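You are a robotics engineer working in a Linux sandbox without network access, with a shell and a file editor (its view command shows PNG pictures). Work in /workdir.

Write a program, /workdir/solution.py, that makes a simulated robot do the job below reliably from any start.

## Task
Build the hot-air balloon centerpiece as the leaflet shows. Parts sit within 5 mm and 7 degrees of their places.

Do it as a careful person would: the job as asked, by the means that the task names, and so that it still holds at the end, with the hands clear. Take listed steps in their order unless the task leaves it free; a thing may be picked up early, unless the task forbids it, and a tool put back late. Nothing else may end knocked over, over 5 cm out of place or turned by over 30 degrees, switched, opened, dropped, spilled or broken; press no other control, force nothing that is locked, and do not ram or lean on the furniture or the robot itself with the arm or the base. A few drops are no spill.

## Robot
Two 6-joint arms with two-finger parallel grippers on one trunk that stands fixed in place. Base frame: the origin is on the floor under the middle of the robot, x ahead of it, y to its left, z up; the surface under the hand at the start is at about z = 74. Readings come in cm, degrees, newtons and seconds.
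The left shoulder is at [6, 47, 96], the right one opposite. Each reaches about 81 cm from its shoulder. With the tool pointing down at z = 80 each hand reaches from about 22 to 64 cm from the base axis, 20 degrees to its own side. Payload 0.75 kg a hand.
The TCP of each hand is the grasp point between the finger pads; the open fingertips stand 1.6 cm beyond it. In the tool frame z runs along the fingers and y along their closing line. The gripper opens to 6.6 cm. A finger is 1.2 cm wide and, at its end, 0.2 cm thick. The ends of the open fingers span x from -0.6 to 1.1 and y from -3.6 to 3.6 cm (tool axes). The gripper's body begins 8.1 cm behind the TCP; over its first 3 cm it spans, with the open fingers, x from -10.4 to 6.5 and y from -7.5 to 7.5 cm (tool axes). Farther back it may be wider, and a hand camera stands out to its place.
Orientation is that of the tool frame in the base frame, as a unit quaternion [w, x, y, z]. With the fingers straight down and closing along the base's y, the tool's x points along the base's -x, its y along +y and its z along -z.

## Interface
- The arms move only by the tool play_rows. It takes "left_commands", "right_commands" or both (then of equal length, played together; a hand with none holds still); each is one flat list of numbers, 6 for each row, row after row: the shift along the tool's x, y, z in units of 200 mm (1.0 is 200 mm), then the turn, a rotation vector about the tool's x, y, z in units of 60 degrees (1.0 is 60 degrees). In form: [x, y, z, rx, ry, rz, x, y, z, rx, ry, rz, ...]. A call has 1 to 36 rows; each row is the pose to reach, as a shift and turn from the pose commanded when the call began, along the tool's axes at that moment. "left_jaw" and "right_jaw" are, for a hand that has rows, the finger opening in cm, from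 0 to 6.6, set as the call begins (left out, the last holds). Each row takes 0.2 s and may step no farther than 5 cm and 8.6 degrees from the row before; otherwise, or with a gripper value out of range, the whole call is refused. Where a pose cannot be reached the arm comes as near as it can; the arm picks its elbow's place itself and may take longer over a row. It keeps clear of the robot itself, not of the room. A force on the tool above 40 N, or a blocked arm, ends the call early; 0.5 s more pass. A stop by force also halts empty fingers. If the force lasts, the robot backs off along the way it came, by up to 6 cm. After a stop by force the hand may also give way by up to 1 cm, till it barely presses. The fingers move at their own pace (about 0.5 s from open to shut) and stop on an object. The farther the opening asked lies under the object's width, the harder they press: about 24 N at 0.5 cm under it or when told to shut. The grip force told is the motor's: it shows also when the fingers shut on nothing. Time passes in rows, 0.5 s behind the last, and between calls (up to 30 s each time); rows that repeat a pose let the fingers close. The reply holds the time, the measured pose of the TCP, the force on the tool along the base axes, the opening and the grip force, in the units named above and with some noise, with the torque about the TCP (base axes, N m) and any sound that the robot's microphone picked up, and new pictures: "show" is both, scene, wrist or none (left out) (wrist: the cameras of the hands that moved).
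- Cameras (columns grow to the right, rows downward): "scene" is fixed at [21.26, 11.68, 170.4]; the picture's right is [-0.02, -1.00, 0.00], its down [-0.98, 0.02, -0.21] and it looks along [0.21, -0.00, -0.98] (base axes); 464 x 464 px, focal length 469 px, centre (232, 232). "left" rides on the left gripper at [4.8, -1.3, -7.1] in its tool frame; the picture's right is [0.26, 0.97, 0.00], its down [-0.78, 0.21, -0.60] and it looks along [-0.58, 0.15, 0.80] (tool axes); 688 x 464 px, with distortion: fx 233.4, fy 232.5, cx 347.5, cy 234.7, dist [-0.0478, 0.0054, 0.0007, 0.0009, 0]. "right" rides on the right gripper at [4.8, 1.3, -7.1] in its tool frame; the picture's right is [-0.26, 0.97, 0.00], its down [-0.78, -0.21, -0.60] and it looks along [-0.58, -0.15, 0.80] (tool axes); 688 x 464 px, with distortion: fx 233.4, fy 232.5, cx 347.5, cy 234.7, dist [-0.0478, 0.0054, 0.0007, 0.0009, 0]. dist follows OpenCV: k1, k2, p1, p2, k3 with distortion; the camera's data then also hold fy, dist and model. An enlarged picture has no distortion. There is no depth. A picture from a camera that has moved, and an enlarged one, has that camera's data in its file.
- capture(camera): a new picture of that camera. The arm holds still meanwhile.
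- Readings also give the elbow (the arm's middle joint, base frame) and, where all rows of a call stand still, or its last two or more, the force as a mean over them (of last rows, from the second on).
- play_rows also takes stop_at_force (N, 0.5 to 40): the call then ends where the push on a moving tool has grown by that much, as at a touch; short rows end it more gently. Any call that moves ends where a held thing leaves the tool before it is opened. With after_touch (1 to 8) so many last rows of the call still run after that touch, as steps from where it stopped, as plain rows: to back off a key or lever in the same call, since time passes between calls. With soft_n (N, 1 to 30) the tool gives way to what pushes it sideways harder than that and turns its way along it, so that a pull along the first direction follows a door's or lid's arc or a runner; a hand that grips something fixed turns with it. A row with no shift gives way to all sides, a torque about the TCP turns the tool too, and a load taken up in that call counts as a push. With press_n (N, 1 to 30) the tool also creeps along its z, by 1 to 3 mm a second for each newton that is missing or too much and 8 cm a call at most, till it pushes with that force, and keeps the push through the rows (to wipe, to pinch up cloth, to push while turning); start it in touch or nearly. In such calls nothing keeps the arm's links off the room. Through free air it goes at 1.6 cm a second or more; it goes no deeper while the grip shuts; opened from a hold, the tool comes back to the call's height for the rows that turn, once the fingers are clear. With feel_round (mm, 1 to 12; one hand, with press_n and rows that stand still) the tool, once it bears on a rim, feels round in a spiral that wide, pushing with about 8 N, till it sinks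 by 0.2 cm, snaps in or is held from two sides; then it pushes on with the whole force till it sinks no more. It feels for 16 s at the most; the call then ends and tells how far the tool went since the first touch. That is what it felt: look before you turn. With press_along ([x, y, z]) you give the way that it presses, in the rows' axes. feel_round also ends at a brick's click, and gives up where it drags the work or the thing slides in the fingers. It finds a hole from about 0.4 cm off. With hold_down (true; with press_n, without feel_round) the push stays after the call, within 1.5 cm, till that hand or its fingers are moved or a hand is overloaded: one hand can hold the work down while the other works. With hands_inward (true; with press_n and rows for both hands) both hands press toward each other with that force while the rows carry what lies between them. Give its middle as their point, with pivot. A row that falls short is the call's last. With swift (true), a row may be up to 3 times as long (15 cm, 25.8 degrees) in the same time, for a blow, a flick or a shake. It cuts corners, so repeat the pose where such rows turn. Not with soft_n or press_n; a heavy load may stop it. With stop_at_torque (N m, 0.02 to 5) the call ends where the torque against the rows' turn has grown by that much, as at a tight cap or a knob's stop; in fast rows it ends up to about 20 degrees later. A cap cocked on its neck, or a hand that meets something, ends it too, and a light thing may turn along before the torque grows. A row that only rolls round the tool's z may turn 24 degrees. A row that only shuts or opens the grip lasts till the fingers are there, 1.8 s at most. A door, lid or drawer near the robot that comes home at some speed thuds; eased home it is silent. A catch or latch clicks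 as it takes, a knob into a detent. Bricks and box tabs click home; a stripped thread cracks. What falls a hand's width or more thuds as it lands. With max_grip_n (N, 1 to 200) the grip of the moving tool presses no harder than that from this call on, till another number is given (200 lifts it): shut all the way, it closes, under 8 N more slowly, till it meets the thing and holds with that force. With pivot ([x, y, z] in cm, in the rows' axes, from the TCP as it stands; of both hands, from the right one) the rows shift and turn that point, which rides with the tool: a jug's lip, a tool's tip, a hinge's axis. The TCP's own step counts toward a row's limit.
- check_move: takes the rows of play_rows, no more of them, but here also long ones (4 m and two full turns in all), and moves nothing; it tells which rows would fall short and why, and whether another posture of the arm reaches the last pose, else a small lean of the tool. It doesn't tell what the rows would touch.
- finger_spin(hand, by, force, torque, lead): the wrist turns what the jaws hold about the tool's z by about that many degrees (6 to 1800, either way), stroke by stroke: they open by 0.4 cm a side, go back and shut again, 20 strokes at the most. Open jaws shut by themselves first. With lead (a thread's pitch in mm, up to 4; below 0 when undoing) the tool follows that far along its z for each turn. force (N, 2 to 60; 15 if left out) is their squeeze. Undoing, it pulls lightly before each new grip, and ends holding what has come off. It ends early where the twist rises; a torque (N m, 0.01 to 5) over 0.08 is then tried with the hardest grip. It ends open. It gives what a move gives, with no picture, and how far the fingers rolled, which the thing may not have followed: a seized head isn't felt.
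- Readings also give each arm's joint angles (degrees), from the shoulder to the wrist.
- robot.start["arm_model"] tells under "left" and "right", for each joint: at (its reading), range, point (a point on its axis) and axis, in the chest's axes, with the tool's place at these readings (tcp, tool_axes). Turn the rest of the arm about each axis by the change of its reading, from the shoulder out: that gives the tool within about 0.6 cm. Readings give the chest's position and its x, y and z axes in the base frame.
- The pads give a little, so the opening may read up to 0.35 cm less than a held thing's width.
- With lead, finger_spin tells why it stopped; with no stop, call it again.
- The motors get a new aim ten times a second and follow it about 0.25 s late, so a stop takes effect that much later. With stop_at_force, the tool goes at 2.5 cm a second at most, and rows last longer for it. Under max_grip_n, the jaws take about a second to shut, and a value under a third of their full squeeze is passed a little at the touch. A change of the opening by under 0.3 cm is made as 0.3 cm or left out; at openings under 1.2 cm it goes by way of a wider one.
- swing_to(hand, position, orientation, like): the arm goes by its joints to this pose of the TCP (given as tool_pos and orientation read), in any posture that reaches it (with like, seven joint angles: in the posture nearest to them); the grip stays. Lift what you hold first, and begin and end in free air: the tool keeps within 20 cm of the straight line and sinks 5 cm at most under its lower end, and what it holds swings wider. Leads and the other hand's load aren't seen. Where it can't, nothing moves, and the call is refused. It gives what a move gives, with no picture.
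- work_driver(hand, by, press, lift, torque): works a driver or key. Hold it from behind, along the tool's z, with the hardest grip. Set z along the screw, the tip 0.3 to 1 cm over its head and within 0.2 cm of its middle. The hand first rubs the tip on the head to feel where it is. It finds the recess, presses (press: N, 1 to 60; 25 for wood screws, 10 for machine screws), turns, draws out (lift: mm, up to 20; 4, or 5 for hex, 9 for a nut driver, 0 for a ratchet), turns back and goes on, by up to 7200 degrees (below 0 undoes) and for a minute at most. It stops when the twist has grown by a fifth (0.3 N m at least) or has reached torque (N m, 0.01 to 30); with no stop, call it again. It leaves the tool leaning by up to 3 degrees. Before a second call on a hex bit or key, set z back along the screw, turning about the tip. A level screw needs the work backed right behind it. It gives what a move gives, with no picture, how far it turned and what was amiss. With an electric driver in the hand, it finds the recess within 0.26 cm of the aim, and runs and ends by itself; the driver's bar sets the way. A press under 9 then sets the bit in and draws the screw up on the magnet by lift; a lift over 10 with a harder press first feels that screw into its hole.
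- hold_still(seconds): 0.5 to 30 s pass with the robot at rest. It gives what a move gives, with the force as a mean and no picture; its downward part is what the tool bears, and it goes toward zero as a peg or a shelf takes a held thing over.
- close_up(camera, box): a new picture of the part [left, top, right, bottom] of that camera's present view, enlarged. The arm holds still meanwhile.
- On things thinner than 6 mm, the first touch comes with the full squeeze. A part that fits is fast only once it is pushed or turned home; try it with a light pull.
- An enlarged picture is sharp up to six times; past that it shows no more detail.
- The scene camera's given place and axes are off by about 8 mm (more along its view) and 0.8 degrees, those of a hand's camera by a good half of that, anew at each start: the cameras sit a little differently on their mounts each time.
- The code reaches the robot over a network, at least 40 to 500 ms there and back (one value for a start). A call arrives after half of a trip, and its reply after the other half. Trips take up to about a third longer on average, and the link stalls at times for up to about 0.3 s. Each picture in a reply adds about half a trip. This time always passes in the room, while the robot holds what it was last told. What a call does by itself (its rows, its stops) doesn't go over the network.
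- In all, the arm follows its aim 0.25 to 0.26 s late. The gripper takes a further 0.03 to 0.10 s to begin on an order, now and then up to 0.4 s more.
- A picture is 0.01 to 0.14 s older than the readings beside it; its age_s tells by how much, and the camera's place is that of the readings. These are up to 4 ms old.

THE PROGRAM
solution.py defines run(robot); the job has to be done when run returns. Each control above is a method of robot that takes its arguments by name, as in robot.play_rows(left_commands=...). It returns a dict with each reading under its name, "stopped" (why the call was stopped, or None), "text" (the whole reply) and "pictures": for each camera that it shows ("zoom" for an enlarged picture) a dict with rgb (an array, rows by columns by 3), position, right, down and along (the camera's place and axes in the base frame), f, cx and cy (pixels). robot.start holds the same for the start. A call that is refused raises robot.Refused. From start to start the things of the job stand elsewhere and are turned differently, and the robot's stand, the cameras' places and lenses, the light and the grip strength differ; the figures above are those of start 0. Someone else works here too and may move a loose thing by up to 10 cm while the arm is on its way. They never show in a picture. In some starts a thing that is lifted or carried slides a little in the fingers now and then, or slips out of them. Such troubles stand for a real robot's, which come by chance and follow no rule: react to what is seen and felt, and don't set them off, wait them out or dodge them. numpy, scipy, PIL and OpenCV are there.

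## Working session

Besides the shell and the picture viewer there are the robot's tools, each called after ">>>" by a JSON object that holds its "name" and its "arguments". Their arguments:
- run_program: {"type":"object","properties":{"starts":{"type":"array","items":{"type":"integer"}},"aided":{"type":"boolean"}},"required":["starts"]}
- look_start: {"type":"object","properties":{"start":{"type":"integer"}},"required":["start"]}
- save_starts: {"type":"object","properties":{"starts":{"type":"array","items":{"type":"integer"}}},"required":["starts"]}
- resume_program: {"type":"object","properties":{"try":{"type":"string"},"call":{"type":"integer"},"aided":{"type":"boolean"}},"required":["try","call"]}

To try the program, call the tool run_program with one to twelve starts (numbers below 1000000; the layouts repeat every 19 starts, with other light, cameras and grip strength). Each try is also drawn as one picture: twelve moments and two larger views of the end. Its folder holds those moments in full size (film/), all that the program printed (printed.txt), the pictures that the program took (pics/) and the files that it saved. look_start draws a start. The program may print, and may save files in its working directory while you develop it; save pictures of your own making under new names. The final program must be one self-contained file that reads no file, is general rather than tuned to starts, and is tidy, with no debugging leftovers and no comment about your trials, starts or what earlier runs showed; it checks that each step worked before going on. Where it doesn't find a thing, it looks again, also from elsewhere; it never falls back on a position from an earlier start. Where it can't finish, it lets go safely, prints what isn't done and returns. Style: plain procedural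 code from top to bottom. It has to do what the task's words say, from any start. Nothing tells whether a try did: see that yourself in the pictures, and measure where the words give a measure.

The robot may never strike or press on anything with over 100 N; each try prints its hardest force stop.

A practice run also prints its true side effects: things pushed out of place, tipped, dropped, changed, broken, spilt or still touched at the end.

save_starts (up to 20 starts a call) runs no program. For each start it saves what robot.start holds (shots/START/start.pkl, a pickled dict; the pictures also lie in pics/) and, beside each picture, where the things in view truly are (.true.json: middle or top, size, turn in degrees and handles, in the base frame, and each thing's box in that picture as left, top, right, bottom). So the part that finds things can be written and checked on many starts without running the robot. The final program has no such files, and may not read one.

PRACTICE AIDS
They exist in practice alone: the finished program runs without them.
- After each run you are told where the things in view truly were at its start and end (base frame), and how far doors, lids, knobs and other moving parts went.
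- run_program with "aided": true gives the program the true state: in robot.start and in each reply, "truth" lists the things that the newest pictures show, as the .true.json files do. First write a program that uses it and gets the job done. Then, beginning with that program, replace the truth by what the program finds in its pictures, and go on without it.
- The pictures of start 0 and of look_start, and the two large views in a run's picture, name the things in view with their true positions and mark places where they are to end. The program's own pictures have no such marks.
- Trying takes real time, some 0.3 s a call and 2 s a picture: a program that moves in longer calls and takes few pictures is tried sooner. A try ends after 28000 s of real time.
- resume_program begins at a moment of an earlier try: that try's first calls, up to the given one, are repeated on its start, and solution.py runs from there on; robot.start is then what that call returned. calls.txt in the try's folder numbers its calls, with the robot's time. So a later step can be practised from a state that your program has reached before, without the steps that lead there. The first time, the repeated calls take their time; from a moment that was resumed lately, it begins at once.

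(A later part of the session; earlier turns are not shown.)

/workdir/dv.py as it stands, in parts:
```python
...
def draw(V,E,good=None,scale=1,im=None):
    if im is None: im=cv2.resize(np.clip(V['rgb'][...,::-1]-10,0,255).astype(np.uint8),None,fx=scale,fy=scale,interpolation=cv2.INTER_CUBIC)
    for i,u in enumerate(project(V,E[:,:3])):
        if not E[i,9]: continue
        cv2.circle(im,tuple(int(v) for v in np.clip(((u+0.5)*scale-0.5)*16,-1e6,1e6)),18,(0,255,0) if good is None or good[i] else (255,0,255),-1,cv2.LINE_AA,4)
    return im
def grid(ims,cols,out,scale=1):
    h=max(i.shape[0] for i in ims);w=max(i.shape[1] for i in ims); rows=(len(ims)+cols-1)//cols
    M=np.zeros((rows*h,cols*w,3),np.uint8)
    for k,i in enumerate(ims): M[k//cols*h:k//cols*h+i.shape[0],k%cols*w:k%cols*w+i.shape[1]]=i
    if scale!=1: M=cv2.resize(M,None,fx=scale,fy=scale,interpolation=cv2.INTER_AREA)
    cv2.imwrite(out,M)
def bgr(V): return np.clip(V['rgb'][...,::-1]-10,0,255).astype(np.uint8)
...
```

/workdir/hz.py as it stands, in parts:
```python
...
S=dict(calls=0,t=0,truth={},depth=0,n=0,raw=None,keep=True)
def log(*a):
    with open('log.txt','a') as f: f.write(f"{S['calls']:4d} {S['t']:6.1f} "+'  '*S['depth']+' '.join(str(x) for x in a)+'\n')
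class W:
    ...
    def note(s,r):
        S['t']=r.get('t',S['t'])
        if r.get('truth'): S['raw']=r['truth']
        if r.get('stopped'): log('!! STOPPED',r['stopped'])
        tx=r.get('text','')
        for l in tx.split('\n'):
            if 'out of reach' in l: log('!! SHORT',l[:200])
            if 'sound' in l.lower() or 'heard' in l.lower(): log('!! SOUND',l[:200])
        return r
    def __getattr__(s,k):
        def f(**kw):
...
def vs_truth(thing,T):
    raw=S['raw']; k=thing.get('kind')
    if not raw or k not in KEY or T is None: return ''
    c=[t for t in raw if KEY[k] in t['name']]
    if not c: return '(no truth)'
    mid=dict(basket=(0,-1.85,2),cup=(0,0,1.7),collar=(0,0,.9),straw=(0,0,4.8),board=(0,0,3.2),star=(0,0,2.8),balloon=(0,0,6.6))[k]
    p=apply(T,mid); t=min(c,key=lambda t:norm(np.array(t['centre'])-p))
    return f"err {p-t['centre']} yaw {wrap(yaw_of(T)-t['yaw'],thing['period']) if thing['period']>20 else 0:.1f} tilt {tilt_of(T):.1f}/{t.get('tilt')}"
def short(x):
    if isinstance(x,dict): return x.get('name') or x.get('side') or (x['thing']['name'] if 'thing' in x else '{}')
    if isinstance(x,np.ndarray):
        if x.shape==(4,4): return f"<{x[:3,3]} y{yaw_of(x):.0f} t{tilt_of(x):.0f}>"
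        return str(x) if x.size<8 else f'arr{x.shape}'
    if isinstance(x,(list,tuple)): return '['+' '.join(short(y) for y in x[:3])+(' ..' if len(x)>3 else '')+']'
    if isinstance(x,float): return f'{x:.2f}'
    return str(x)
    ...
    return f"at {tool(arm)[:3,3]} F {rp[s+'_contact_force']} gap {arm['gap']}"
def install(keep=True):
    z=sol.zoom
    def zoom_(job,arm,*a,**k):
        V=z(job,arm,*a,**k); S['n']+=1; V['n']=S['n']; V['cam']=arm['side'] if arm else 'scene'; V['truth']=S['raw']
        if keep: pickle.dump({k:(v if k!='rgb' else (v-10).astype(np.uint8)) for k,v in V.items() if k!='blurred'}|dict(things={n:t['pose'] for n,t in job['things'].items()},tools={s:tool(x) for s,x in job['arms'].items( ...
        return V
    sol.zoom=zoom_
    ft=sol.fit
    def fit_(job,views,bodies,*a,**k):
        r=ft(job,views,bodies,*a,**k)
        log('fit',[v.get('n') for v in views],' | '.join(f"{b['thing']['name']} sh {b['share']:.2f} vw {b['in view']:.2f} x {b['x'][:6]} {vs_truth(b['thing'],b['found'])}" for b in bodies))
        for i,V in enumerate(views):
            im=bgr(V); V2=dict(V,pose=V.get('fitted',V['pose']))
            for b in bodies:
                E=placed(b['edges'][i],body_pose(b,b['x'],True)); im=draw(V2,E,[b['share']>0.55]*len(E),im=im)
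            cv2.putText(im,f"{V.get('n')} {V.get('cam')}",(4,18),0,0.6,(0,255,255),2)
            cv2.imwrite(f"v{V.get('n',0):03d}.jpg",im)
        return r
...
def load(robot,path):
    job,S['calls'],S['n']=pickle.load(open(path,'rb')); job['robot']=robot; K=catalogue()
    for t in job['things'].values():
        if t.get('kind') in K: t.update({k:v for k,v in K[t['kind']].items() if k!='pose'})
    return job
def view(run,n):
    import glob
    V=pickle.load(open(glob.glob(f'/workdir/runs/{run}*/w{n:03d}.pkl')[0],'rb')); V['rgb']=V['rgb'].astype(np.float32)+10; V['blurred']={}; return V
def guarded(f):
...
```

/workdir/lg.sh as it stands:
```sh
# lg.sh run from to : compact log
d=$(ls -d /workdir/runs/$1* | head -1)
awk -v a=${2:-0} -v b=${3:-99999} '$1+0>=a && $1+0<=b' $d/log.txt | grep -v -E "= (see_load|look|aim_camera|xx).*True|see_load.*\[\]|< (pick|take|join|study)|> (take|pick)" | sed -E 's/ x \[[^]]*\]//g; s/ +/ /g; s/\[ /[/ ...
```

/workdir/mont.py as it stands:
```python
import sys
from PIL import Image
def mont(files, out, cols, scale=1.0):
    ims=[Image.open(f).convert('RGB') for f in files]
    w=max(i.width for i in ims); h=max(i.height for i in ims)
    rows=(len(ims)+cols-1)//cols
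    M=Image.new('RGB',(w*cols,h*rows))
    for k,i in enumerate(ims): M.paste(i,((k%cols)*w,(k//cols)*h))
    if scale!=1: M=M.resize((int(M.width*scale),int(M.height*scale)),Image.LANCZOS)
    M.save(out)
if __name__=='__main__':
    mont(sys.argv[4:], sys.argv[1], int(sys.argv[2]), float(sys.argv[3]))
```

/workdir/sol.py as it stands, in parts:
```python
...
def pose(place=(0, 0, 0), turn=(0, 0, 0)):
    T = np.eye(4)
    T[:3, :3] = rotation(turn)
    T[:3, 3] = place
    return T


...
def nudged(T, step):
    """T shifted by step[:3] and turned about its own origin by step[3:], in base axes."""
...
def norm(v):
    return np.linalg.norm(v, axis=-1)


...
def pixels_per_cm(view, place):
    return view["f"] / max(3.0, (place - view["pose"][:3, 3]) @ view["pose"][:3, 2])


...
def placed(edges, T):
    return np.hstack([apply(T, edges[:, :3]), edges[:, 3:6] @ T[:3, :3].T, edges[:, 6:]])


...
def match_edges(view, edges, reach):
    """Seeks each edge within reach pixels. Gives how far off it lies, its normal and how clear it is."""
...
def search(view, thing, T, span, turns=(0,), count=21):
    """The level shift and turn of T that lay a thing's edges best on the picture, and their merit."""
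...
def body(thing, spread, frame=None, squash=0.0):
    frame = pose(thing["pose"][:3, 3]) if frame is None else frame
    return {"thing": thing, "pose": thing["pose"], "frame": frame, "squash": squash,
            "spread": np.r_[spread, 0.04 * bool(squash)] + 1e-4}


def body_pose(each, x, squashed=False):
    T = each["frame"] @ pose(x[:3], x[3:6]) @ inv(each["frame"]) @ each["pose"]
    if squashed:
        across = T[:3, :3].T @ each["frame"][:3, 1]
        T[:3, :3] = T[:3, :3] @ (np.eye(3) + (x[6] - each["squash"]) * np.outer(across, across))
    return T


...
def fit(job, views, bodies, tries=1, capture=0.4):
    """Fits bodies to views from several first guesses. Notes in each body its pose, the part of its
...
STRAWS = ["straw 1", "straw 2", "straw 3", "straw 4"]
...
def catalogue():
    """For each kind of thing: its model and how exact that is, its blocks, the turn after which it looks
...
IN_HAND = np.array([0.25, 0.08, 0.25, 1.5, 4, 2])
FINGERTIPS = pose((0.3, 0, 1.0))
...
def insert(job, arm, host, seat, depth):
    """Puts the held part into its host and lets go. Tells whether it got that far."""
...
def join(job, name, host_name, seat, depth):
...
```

View /workdir/tmp/m.png

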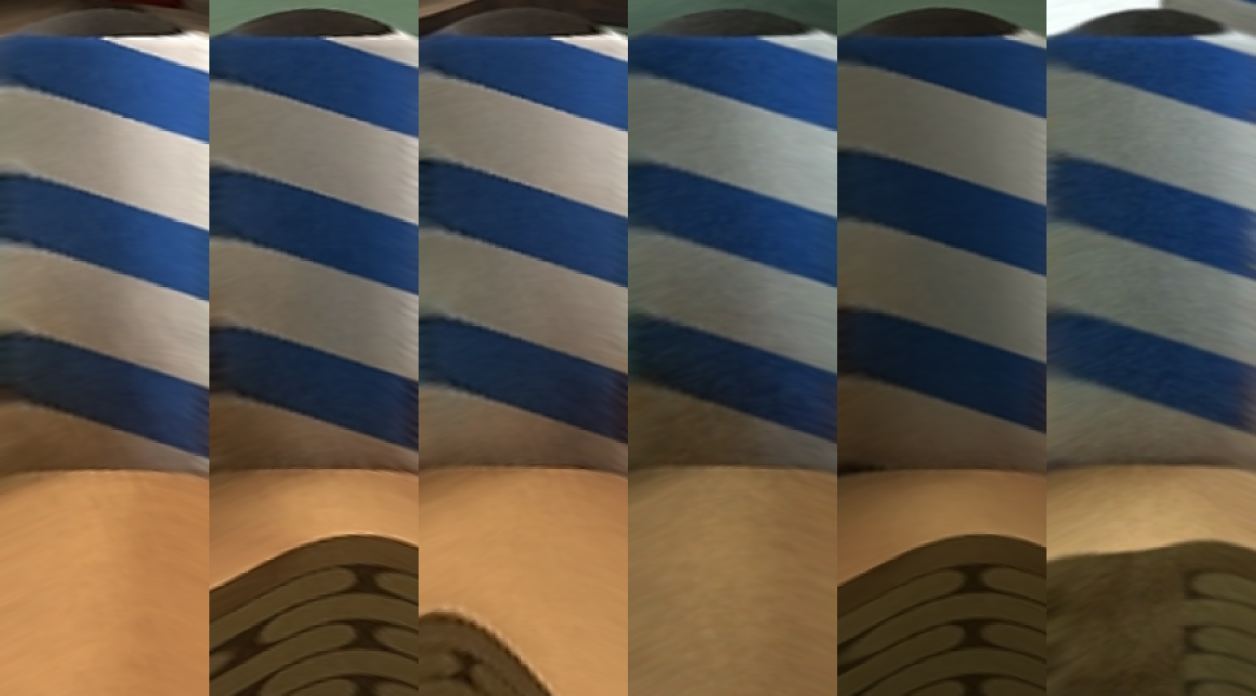

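```bash
cd /workdir; cat > sm.py <<'E'
import sys,glob,re
for d in sorted(glob.glob(f'/workdir/runs/{sys.argv[1]}*'),key=lambda d:int(d.split('start')[-1].split('_')[0])):
    out=[];cur='prep';ev=[]
    try: L=open(d+'/log.txt').read().split('\n')
    except: continue
    first=False
    for l in L:
        w=l.split()
        if len(w)<4: continue
        c=w[0]; t=' '.join(w[2:])
        m=re.match(r'> join (straw \d|\w+)',t)
        if m:
            if ev: out.append(cur+': '+' '.join(ev))
            cur=m.group(1).replace('straw ','s'); ev=[]
        if t.startswith('< enter') and 'True' not in t: ev.append(f'enter{t.split()[3][0]}@{c}')
        if t.startswith('> find') and c!='0': ev.append(f'FIND{t[6:20].split("]")[0]}]@{c}')
        if t.startswith('> locate'): ev.append(f'locate@{c}')
        if t.startswith('> shift'): ev.append(f'shift-{t.split()[2]}@{c}')
        if t.startswith('= travel') and '-> False' in t: ev.append(f'travelF@{c}')
        if t.startswith('= aim_camera') and '-> False' in t: ev.append(f'aimF@{c}')
        if t.startswith('= take_fix') and '-> False' in t: ev.append(f'fixF@{c}')
        if t.startswith('< pick') and 'False' in t: ev.append(f'pickF@{c}')
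        if t.startswith('< insert') and 'False' in t: ev.append(f'insertF@{c}')
        if t.startswith('!!'): ev.append(f'[{t[3:60]}]@{c}')
        if t.startswith('> insert'): first=True
        if first and t.startswith('fit'):
            first=False
            x=[float(v) for v in re.search(r' x \[([^\]]*)\]',t).group(1).split()]
            if max(map(abs,x[:3]))>0.3 or max(map(abs,x[3:]))>4.5: ev.append(f'slide{x}@{c}')
        if t.startswith('= inspect'):
            m=re.search(r'-> \[([^\]]*)\]',t)
            if not m: ev.append(f'inspectNone@{c}')
            else:
                x=[float(v) for v in m.group(1).split()]
                if max(map(abs,x[:3]))>0.25 or max(map(abs,x[3:5]))>2.5: ev.append(f'insp{x}@{c}')
    if ev: out.append(cur+': '+' '.join(ev))
    print(d.split('/')[-1],'|',' | '.join(out)[:int(sys.argv[2]) if len(sys.argv)>2 else 700])
E
python3 sm.py 025; python3 mont.py tmp/m.png 3 0.9 runs/025_start11/v004.jpg runs/025_start11/v005.jpg runs/025_start11/v010.jpg runs/025_start11/v013.jpg runs/025_start11/v015.jpg runs/025_start12/v020.jpg
```

```text
025_start1 | prep: shift-collar@37 pickF@40 locate@40 FIND [collar]@44 shift-basket@66 shift-basket@84 | balloon: slide[-0.14, -0.03, -0.01, -1.22, -0.03, -6.33]@382 | star: enterF@432
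025_start2 | prep: shift-basket@39 | board: slide[0.2, 0.01, 0.32, -0.5, -1.08, 0.51]@100 | star: slide[0.01, 0.09, 0.35, 0.01, 1.78, 0.76]@344
025_start3 | prep: shift-basket@40 | s3: [STOPPED stopped in row 11 (left hand): the held thing lef]@233 travelF@233 insertF@233 locate@235 FIND [straw 3]@235 [STUCK I cannot find the straw]@276
025_start4 | prep: shift-basket@39 | s1: inspectNone@191 pickF@194 locate@194 FIND [straw 1]@198 [STUCK I cannot find the straw]@245
025_start5 | prep: shift-basket@38 | s3: enterF@231
025_start6 | prep: shift-collar@37 shift-basket@54 | board: travelF@133 | s4: enterF@292 insp[0.13, -0.34, -0.31, 0.32, -0.02, 0.3]@311 enterF@335 insp[0.09, -0.21, -0.3, 0.7, 0.19, 0.23]@351
025_start7 | prep: shift-basket@40 | board: travelF@126 | balloon: insp[0.22, 0.34, 0.05, -0.02, 0.3, -0.4]@370
025_start8 | prep: shift-basket@37 pickF@40 locate@40 FIND [basket]@44 | cup: slide[0.04, 0.05, 0.09, -0.7, -7.91, 0.05]@136 | s4: enterF@276 enterF@287 enterF@298 enterF@307 enterF@323 | balloon: insp[-0.07, 0.36, 0.04, 0.23, 0.24, 0.03]@413
025_start9 | prep: shift-basket@38 fixF@78 FIND [basket]@78 | board: travelF@122 | cup: enterF@153 | s2: enterF@229 | s4: enterF@296 enterF@303 enterF@316 enterF@325 | balloon: enterF@417 enterF@434 enterF@451 enterF@465 enterF@486 enterF@505 insp[0.15, 0.49, 0.07, 0.02, 0.07, -0.6]@529
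025_start10 | prep: shift-basket@37 fixF@78 FIND [basket]@78 | board: enterF@118 enterF@136 enterF@151 enterF@165 travelF@166 enterF@183 inspectNone@207 pickF@210 locate@210 FIND [board]@214 [STUCK I cannot find the board]@262
025_start11 | prep: [STUCK I cannot find the straw stand]@51
025_start12 | prep: shift-basket@39 [STUCK no hand can take the basket to its place]@40
```

View /workdir/tmp/m.png

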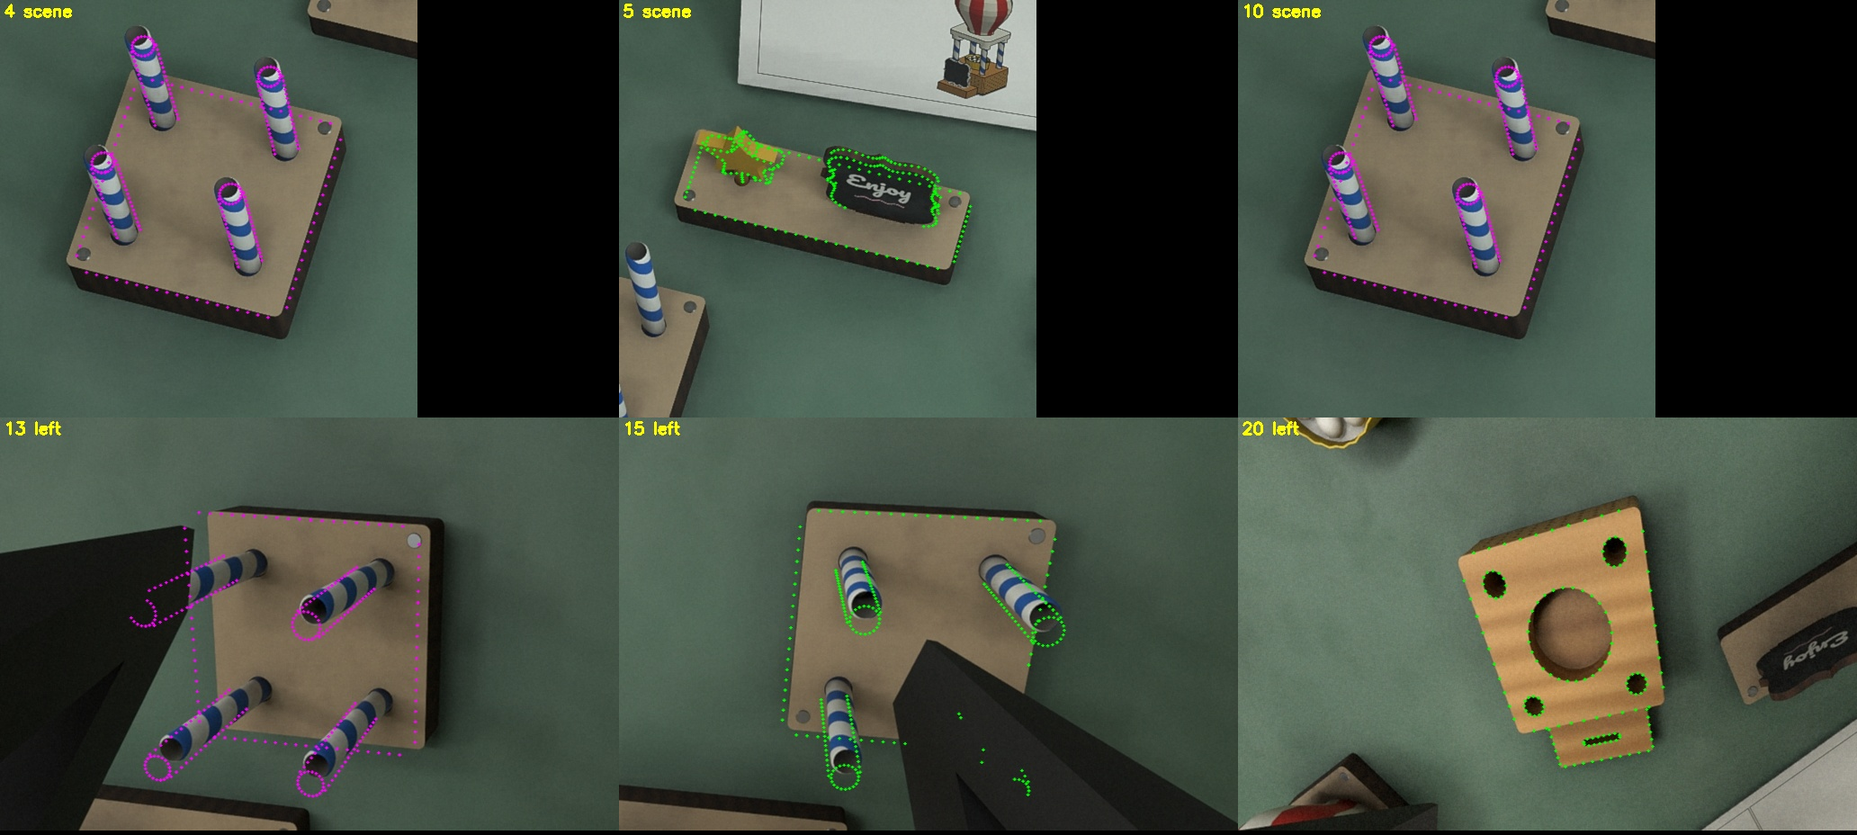

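```bash
cd /workdir; python3 - <<'E'
p='hz.py'; s=open(p).read()
a=s.index("        for i,V in enumerate(views):\n            im=bgr(V)"); b=s.index("        return r\n    sol.fit=fit_")
s=s[:a]+"        for i,V in enumerate(views): cv2.imwrite(f\"v{V.get('n',0):03d}.jpg\",overlay(views,bodies,i))\n"+s[b:]
s=s.replace("def install(keep=True):",'''LAST={}
_adj=sol.adjust
def _adjust(views,bodies,*a):
    r=_adj(views,bodies,*a); LAST['x']=r[0]; return r
sol.adjust=_adjust
def overlay(views,bodies,i=0):
    V=views[i]; im=bgr(V); x=LAST.get('x',[])
    V2=dict(V,pose=nudged(V['pose'],x[7*len(bodies)+6*i:][:6])) if len(x)==7*len(bodies)+6*len(views) else V
    for b in bodies:
        E=placed(b['edges'][i],body_pose(b,b['x'],True))
        if len(E)<2: continue
        off,nm,cl=match_edges(V2,E,3); sl=max(1.3,b['thing']['slack']*pixels_per_cm(V2,E[:,:3].mean(0)))
        im=draw(V2,E,(abs(off)<sl)&(cl>0.3),im=im)
    cv2.putText(im,f"{V.get('n')} {V.get('cam')} "+' '.join(f"{b['share']:.2f}" for b in bodies),(4,18),0,0.6,(0,255,255),2)
    return im
def stored(run,n):
    """a stored view, and a job whose things stand as they did then"""
    import glob
    d=[g for g in sorted(glob.glob(f'/workdir/runs/{run}*'))][0]
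    V=pickle.load(open(f'{d}/w{n:03d}.pkl','rb')); V['rgb']=V['rgb'].astype(np.float32)+10; V['blurred']={}; S['raw']=V['truth']
    K=catalogue(); things={k:dict(K['straw' if k in STRAWS else k],name=k,host=None,series=None,pose=T) for k,T in V['things'].items() if k in K or k in STRAWS}
    return V,dict(things=things,arms={})
def install(keep=True):''')
s=s.replace("V=pickle.load(open(glob.glob(f'/workdir/runs/{run}*/w{n:03d}.pkl')[0],'rb'))","V=pickle.load(open(sorted(glob.glob(f'/workdir/runs/{run}*/w{n:03d}.pkl'))[0],'rb'))")
open(p,'w').write(s)
E
cat > tmp/t4.py <<'E'
import sys; sys.path.insert(0,'/workdir')
from hz import *
ims=[]
for n,name,p in [(4,'straw stand',(41.5,24)),(5,'sign stand',(52.5,16)),(10,'straw stand',(41.5,24)),(13,'straw stand',(41.5,24)),(15,'straw stand',(41.5,24))]:
    V,job=stored('025_start11',n); th=job['things'][name]; T=pose((*p,74),(0,0,-90))
    T=search(V,th,T,4,(-4,0,4),25)[1]; V['drift']=np.abs(np.r_[V['pose'][:3,2],.5,.5,.5])
    b=fit(job,[V],[body(dict(th,pose=T),(0.5,0.5,0.05,0.05,0.05,4))],3); print(n,b['share'],short(b['found']),LAST['x'])
    ims.append(overlay([V],[b]))
grid(ims,3,'/workdir/tmp/m.png',0.9)
E
python3 tmp/t4.py
```

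```text
4 0.8590425531914894 <[42.21 24.43 74.01] y-90 t0> [-0.63 -0.57  0.01  0.01 -0.    0.26  0.    0.25  0.02 -3.11  0.05 -0.18  0.14]
5 0.580338266384778 <[53.99 16.58 74.  ] y-90 t0> [-0.18 -0.08  0.   -0.    0.    0.07  0.    0.07  0.   -1.74  0.06 -0.24  0.02]
10 0.8537234042553191 <[42.22 24.44 74.01] y-90 t0> [-0.61 -0.56  0.01  0.01 -0.    0.26  0.    0.24  0.02 -3.09  0.05 -0.18  0.14]
13 0.4092140921409214 <[42.69 25.26 74.  ] y-90 t0> [ 0.19 -0.41 -0.    0.    0.    0.24  0.   -0.12  0.02  1.07  0.06  0.06  0.03]
15 0.5540983606557377 <[42.65 23.93 74.  ] y-89 t0> [ 0.15 -0.07 -0.    0.    0.    0.94 -0.   -0.1   0.    0.42 -0.41 -0.13  0.01]
```

View /workdir/tmp/m.png

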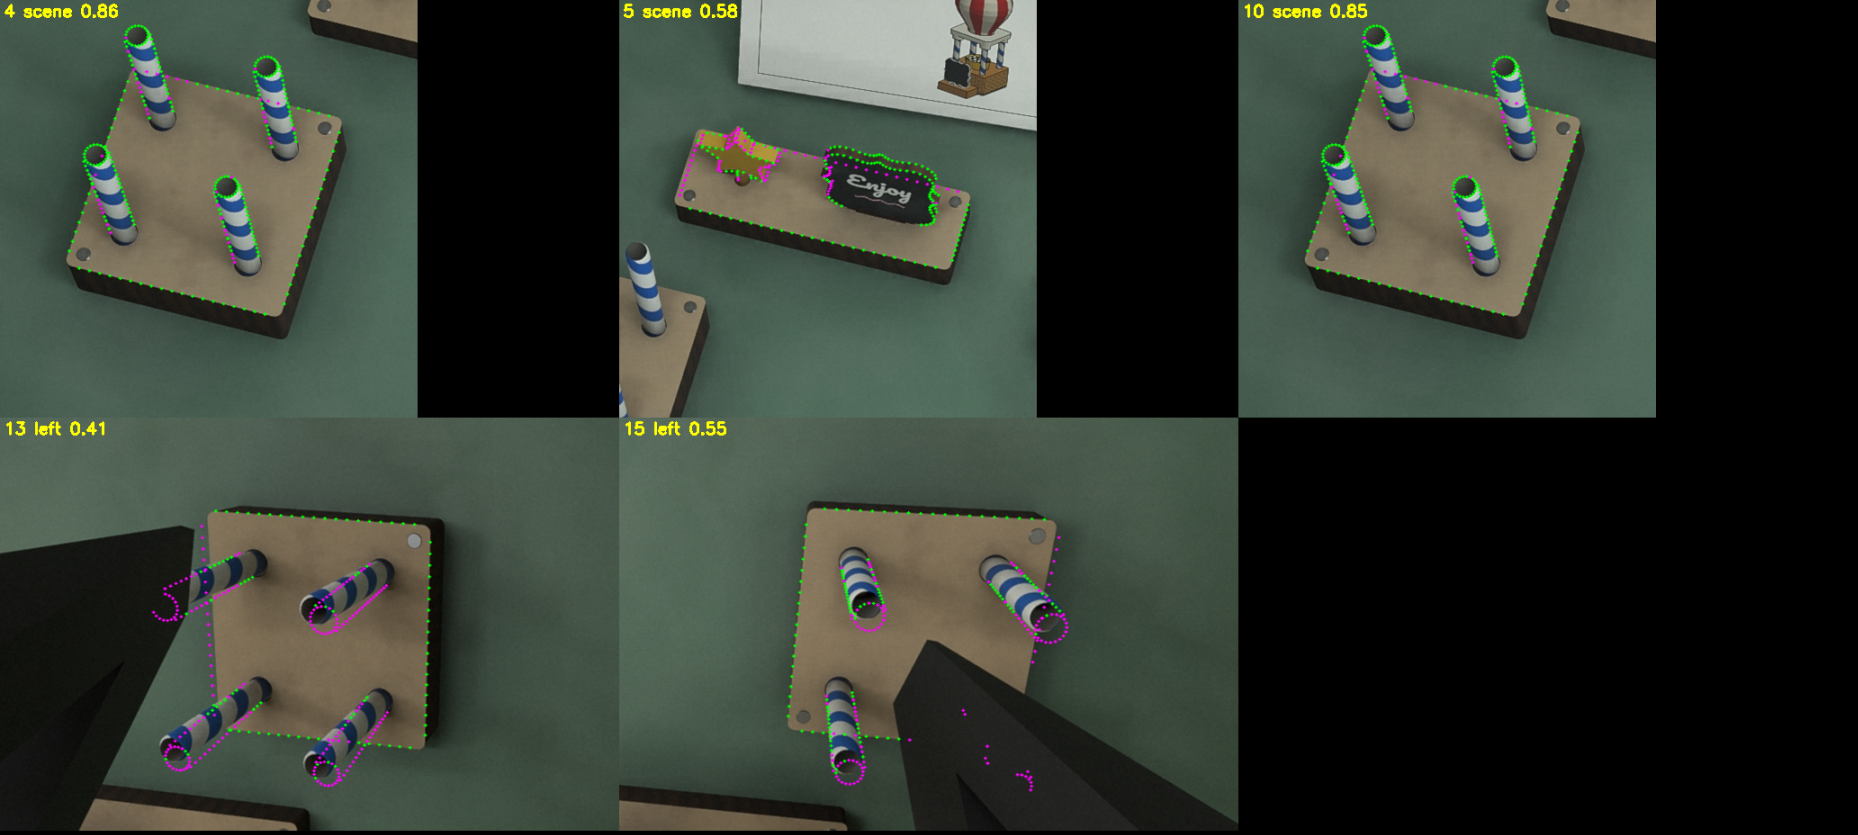

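```bash
cd /workdir; sh lg.sh 025_start8 263 300 180 | grep -v "> enter"; echo; sh lg.sh 025_start9 400 440 190| grep -v "> enter"
```

```text
265 = settle left <[32.03 7.54 87.72] y-45 t163> [0.21 0.05 9.2] 0.15 3 -> True at [32.06 7.5 87.77] F [-0.4, 0.7, -0.3] gap 0.89 
266 fit [78] straw 4 0.90 0.91 err [0.02 -0.11 -0.12] tilt 18.1/18 | basket 0.89 0.48 err [-0.05 -0. 0.08] yaw -0.0 tilt 0.4/0
272 = settle left <[31.98 7.58 87.52] y-45 t163> [0.19 0.07 9.25] 0.07 8 -> True at [31.99 7.61 87.49] F [0.2, 0.4, -1.1] gap 0.89 
274 along <[33.61 5.64 86.56] y-118 t179> miss [0.22 -0.25 0.52 -0.78 -0.29 0.05] at [33.83 5.39 87.07] F [1.8, -2.5, 4.7] gap 0.86 
275 fit [79] straw 4 0.91 0.74 err [-0.09 -0.06 -0.1] tilt 2.7/3 | basket 0.81 0.34 err [-0.02 -0.01 0.04] tilt 0.4/0
276 along <[33.74 5.34 88.14] y178 t180> miss [0.1 -0.07 -0.46 0.08 0.26 0.1] at [33.84 5.28 87.68] F [3.4, -4.9, -0.4] gap 0.86 
276 < enter -> False 
277 fit [80] straw 4 0.90 0.88 err [-0. -0.07 -0.11] tilt 2.5/3 | basket 0.93 0.36 err [-0.04 0.02 0.03] tilt 0.4/0
278 = settle left <[31.98 7.64 87.69] y-48 t160> [0.62 0.12 9.21] 0.15 3 -> True at [32.08 7.72 87.52] F [1.2, -1.5, 0.0] gap 0.86 
279 fit [81] straw 4 0.91 0.88 err [0.06 -0.19 -0.04] tilt 17.9/18 | basket 0.87 0.49 err [-0.05 -0.04 0.09] yaw -0.0 tilt 0.4/0
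283 = settle left <[31.96 7.59 87.5] y-48 t160> [0.62 0.12 9.23] 0.07 8 -> True at [31.94 7.65 87.5] F [0.9, 2.0, -0.6] gap 0.86 
285 along <[33.58 5.66 86.56] y-30 t178> miss [0.14 -0.19 0.52 -0.6 -0.06 0.21] at [33.72 5.47 87.08] F [-1.9, 4.0, 2.8] gap 0.86 
286 fit [82] straw 4 0.90 0.88 err [0.02 -0.07 -0.11] tilt 2.4/3 | basket 0.79 0.38 err [-0.04 -0.02 0.04] tilt 0.4/0
287 along <[33.6 5.43 88.17] y-51 t178> miss [0.05 0.05 -0.25 0.37 0.35 0.] at [33.65 5.48 87.92] F [1.5, 0.0, -0.9] gap 0.86 
287 < enter -> False 
288 fit [83] straw 4 0.93 0.88 err [0. -0.04 -0.08] tilt 2.7/3 | basket 0.84 0.36 err [-0.05 -0.01 0.04] tilt 0.4/0
289 = settle left <[31.93 7.66 87.68] y-49 t157> [1. 0.14 9.18] 0.15 3 -> True at [31.97 7.62 87.66] F [0.8, -1.8, -0.2] gap 0.86 
290 fit [84] straw 4 0.87 0.88 err [0.08 -0.12 -0.09] tilt 17.8/18 | basket 0.91 0.50 err [-0.04 -0.05 0.07] yaw -0.0 tilt 0.4/0
294 = settle left <[31.93 7.63 87.48] y-49 t157> [0.99 0.14 9.2] 0.07 8 -> True at [31.87 7.63 87.48] F [-0.7, 0.8, -1.0] gap 0.86 
296 along <[33.55 5.7 86.56] y-45 t175> miss [0.18 -0.21 0.52 -0.67 -0.43 -0.] at [33.74 5.49 87.08] F [-1.9, 4.4, 3.5] gap 0.86 
297 fit [85] straw 4 0.90 0.89 err [-0.04 -0.09 -0.12] tilt 2.4/3 | basket 0.82 0.40 err [-0.04 -0.03 0.04] tilt 0.4/0
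298 along <[33.59 5.46 88.18] y-49 t175> miss [0.07 -0.03 -0.22 0.06 0.19 0.08] at [33.67 5.44 87.96] F [1.6, -1.9, -0.4] gap 0.86 
298 < enter -> False 
299 fit [86] straw 4 0.89 0.89 err [0.04 -0.09 -0.11] tilt 2.4/3 | basket 0.88 0.42 err [-0.02 -0.01 0.06] tilt 0.4/0
300 = settle left <[31.93 7.71 87.67] y-49 t154> [1.42 0.13 9.11] 0.15 3 -> True at [31.92 7.58 87.7] F [0.5, 0.4, -0.7] gap 0.86 

400 fit [104, 105] balloon 0.96 0.84 err [0.4 0.16 -0.04] yaw -0.3 tilt 1.4/1 | collar 0.88 0.94 err [0.37 0.14 -0.01] yaw 0.6 tilt 0.1/0
403 = settle right <[29.78 4.25 99.6] y62 t166> [3.42 0. 13.06] 0.15 3 -> True at [29.73 4.2 99.5] F [-1.7, -0.9, -0.8] gap 1.79 
405 fit [106, 107] balloon 0.90 0.84 err [0.38 0.21 -0.] yaw -0.3 tilt 0.4/0 | collar 0.73 0.71 err [0.37 0.14 0.02] yaw 0.6 tilt 0.2/0
413 = settle right <[29.81 4.27 99.36] y63 t166> [3.41 -0.01 13.04] 0.07 8 -> True at [29.94 4.21 99.22] F [-0.6, 0.3, -1.6] gap 1.79 
414 along <[29.81 4.26 98.31] y63 t166> miss [0.03 0.07 0.6 0.74 -0.24 -0.05] at [29.84 4.34 98.91] F [-0.7, -3.6, -0.1] gap 1.79 
416 fit [108, 109] balloon 0.92 0.81 err [0.33 0.15 0.03] yaw 0.3 tilt 1.7/2 | collar 0.63 0.67 err [0.29 0.25 0.09] yaw -0.4 tilt 0.4/0
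417 along <[29.89 4.38 99.95] y64 t165> miss [0.01 0.16 0.16 0.48 -0.02 -0.08] at [29.9 4.55 100.11] F [2.3, 5.4, 1.6] gap 1.79 
417 < enter -> False 
419 fit [110, 111] balloon 0.92 0.82 err [0.34 0.17 0.07] tilt 2.5/2 | collar 0.76 0.71 err [0.39 0.21 0.05] yaw -0.3 tilt 0.2/0
421 = settle right <[29.87 4.29 99.59] y66 t167> [3.12 -0.05 13.08] 0.15 3 -> True at [29.88 4.3 99.66] F [-2.5, -4.1, -2.0] gap 1.79 
423 fit [112, 113] balloon 0.92 0.82 err [0.35 0.18 -0.02] yaw 0.7 tilt 0.5/0 | collar 0.77 0.74 err [0.31 0.26 0.1] yaw -0.3 tilt 0.2/0
430 = settle right <[29.77 4.34 99.4] y64 t167> [3.17 -0.02 13.07] 0.07 8 -> True at [29.75 4.32 99.37] F [-0.3, 0.8, -1.0] gap 1.79 
431 along <[29.77 4.33 98.35] y64 t167> miss [0.06 0.11 0.36 0.38 -0.21 -0.01] at [29.83 4.44 98.71] F [0.5, 0.4, 0.6] gap 1.79 
433 fit [114, 115] balloon 0.84 0.78 err [0.39 0.15 0.03] yaw -0.0 tilt 1.8/2 | collar 0.68 0.64 err [0.32 0.19 0.14] yaw 0.2 tilt 0.4/0
434 along <[29.88 4.51 99.81] y64 t167> miss [-0.04 -0.07 0.01 -0.37 0.2 -0.11] at [29.84 4.44 99.82] F [-1.2, -1.4, -2.2] gap 1.79 
434 < enter -> False 
436 fit [116, 117] balloon 0.92 0.79 err [0.36 0.09 0.03] yaw 0.7 tilt 1.5/2 | collar 0.73 0.74 err [0.25 0.28 0.11] yaw 0.4 tilt 0.2/0
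437 = settle right <[29.74 4.42 99.45] y62 t169> [2.81 0.05 12.95] 0.15 3 -> True at [29.84 4.48 99.46] F [1.1, 2.1, -0.3] gap 1.79 
439 fit [118, 119] balloon 0.91 0.79 err [0.3 0.09 -0.02] yaw 0.3 tilt 0.4/0 | collar 0.73 0.71 err [0.27 0.28 0.14] yaw 0.4 tilt 0.3/0
```

```bash
cd /workdir; cat > tmp/t5.py <<'E'
import sys; sys.path.insert(0,'/workdir')
from hz import *
# joint refit: run part host n1,n2 ...
run,part,host=sys.argv[1:4]; ims=[]
for ns in sys.argv[4:]:
    Vs=[stored(run,int(n)) for n in ns.split(',')]; job=Vs[0][1]; views=[v for v,_ in Vs]; S['raw']=views[0]['truth']
    if len(views)>1: views[1]['drift']=np.array([.2,.2,.2,.3,.3,.3])
    th,ho=job['things'][part],job['things'][host]; Tt=views[0]['tools'][views[0]['cam']]
    bodies=[body(th,IN_HAND,Tt@FINGERTIPS,0.17 if part=='balloon' else 0),body(ho,ho['doubt'])]
    fit(job,views,bodies,8)
    print(ns,' | '.join(f"{b['share']:.2f} {b['in view']:.2f} {vs_truth(b['thing'],b['found'])}" for b in bodies),LAST['x'][14+6:])
    ims+=[overlay(views,bodies,i) for i in range(len(views))]
grid(ims,2 if len(ims)<5 else 3,'/workdir/tmp/m.png',1.3 if len(ims)<5 else 0.9)
E
python3 tmp/t5.py 025_start9 balloon collar 104,105 118,119
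```

```text
104,105 0.96 0.84 err [ 0.4   0.16 -0.04] yaw -0.3 tilt 1.4/1 | 0.88 0.94 err [ 0.37  0.14 -0.01] yaw 0.6 tilt 0.1/0 [ 0.11 -0.1   0.05  0.05 -0.05  0.05]
118,119 0.91 0.79 err [ 0.3   0.09 -0.02] yaw 0.3 tilt 0.4/0 | 0.73 0.71 err [0.27 0.28 0.14] yaw 0.4 tilt 0.3/0 [ 0.02 -0.05  0.16 -0.03 -0.02 -0.02]
```

View /workdir/tmp/m.png

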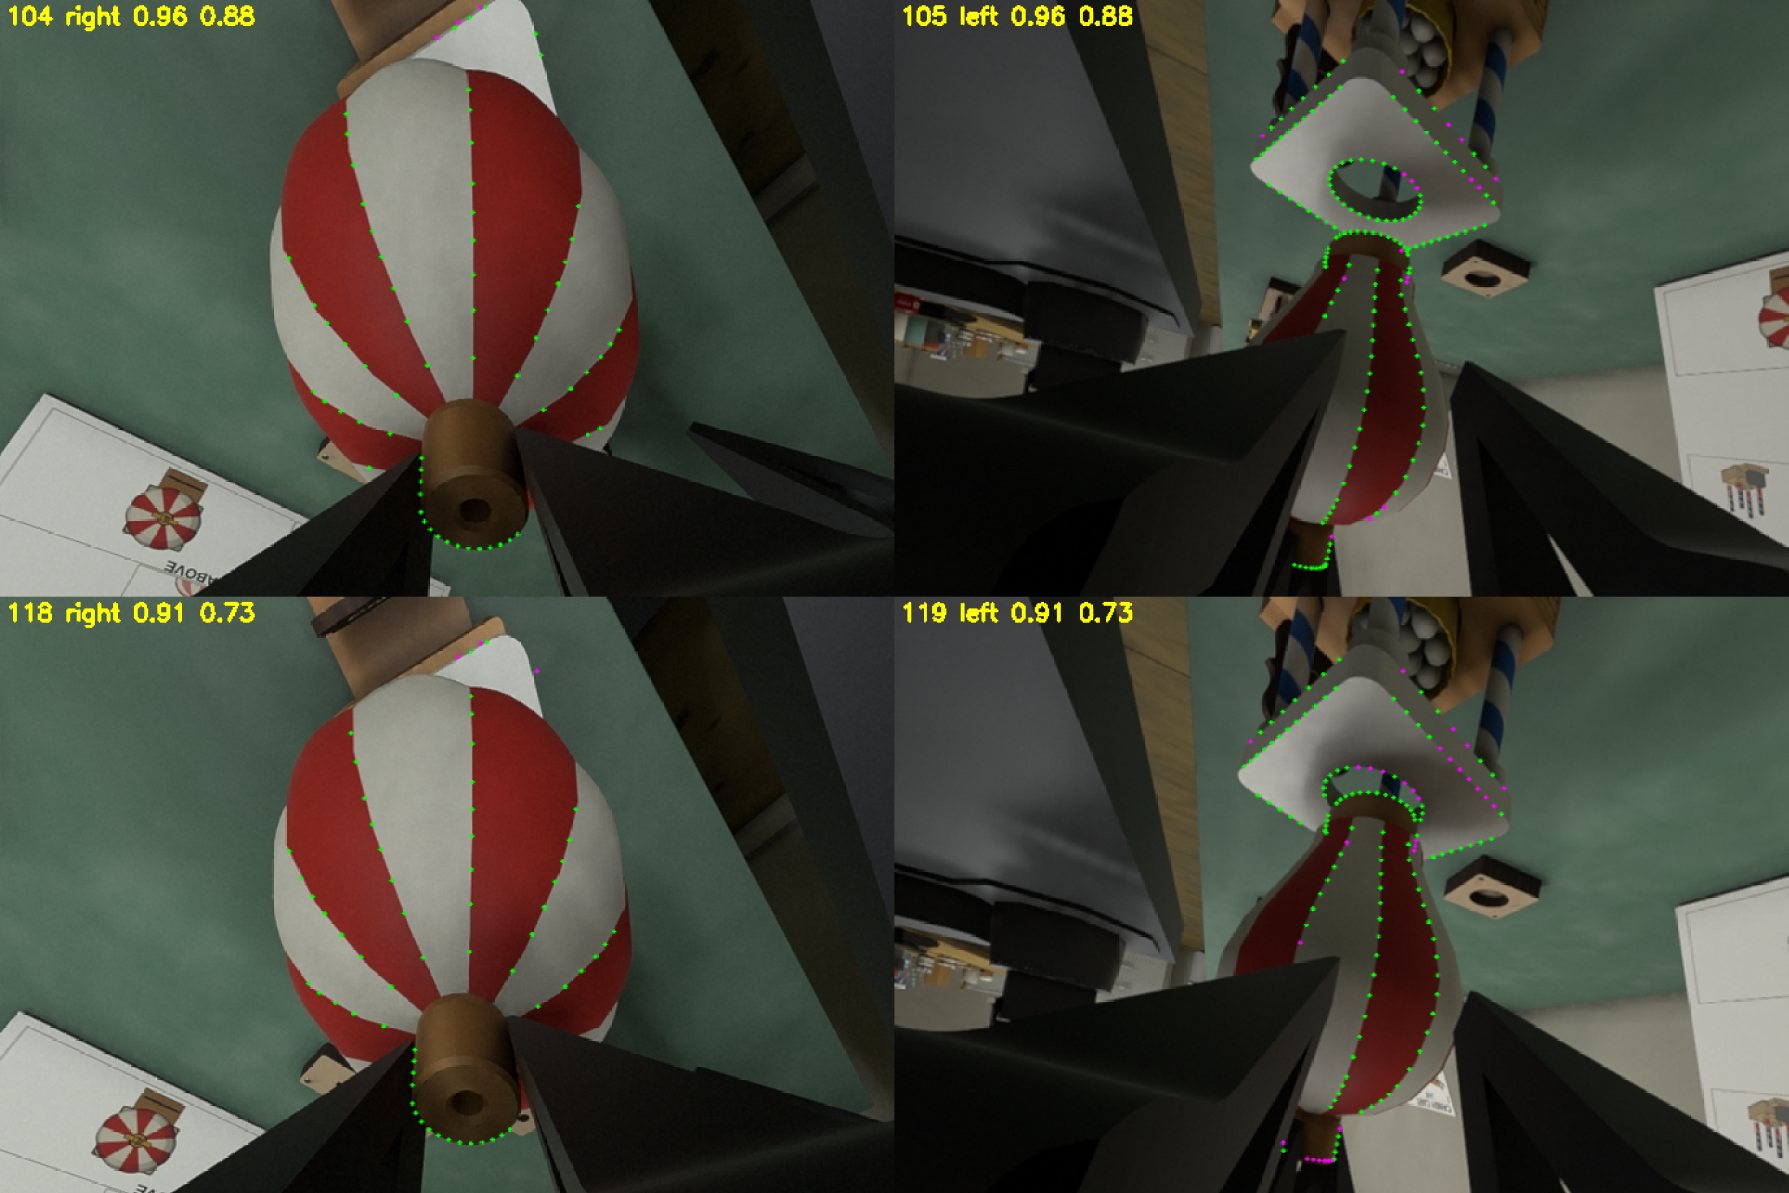

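```bash
cd /workdir; cat > tmp/t6.py <<'E'
import sys,re,glob; sys.path.insert(0,'/workdir')
from hz import *
for d in sorted(glob.glob(f'/workdir/runs/{sys.argv[1]}*')):
    L=open(d+'/log.txt').read().split('\n'); out=[]; last=None; cur=''
    for l in L:
        m=re.search(r'> join (straw \d|\w+)',l)
        if m: cur=m.group(1)
        m=re.search(r'fit \[(\d+)',l)
        if m and cur:
            V=pickle.load(open(f'{d}/w{int(m.group(1)):03d}.pkl','rb')); c=[t for t in V['truth'] if 'balloon basket' in t['name']]
            if c:
                p=np.r_[c[0]['centre'],c[0]['yaw'],c[0]['tilt']]
                if last is not None and (norm(p[:3]-last[:3])>0.15 or abs(p[3]-last[3])>1.1 or p[4]>0): out.append(f"{cur}@{l.split()[0]} {p-last}")
                last=p
    al=[re.search(r'miss (\[[^\]]*\]).* F (\[[^\]]*\])',l).groups() for i,l in enumerate(L) if 'along' in l and 'miss' in l and i>0 and 'settle' in L[i-1] and '0.07 8' in L[i-1]][:1]
    print(d[-11:],al,out)
E
python3 tmp/t6.py 025
```

```text
/025_start1 [('[ 0.05  0.16 -0.15  0.44  0.19 -0.07]', '[-0.8, 3.0, 0.9]')] ['board@158 [ 0.1  0.2  0.  -1.   0. ]', 'straw 1@234 [ 0.1 -0.6  0.   2.   0. ]', 'straw 3@302 [ 0.2  0.   0.  -3.   0. ]']
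025_start10 [('[0.76 0.57 0.29 0.08 0.05 0.14]', '[-0.1, 6.2, 3.7]')] []
025_start11 [] []
025_start12 [] []
/025_start2 [('[-0.03 -0.01  0.02  0.11 -0.17  0.3 ]', '[-0.9, 0.9, -1.4]')] []
/025_start3 [('[ 0.16 -0.28  0.3  -0.66 -0.18 -0.08]', '[2.4, -6.5, -1.3]')] ['board@116 [ 0.1 -0.2  0.   2.   0. ]']
/025_start4 [('[ 0.15 -0.08  0.05 -0.2  -0.08  0.17]', '[-0.1, 1.5, -0.2]')] ['board@107 [ 0.  -0.2  0.   1.   0. ]']
/025_start5 [('[-0.19  0.14  0.07  0.55  0.24 -0.87]', '[-4.7, 10.2, -0.8]')] ['board@112 [-0.1  0.2  0.  -1.   0. ]', 'board@120 [-0.1 -0.3  0.  -1.   0. ]']
/025_start6 [('[ 0.46  0.4   0.22  0.57  0.38 -0.04]', '[-3.9, 14.0, 2.9]')] ['board@127 [0.4 0.5 0.  0.  0. ]']
/025_start7 [('[ 1.19  1.11  0.43  0.71  0.29 -0.09]', '[-4.6, 19.8, 4.7]')] ['board@120 [1.2 1.1 0.  1.  0. ]', 'straw 1@199 [ 0.1 -0.2  0.   0.   0. ]']
/025_start8 [('[ 0.04  0.07  0.06  0.09 -0.04 -0.06]', '[-0.4, 1.4, -0.8]')] []
/025_start9 [('[-0.08 -0.03 -0.04  0.31  0.07 -0.2 ]', '[0.1, -3.8, 0.2]')] ['straw 4@348 [ 0.1 -0.3  0.   0.   0. ]']
```

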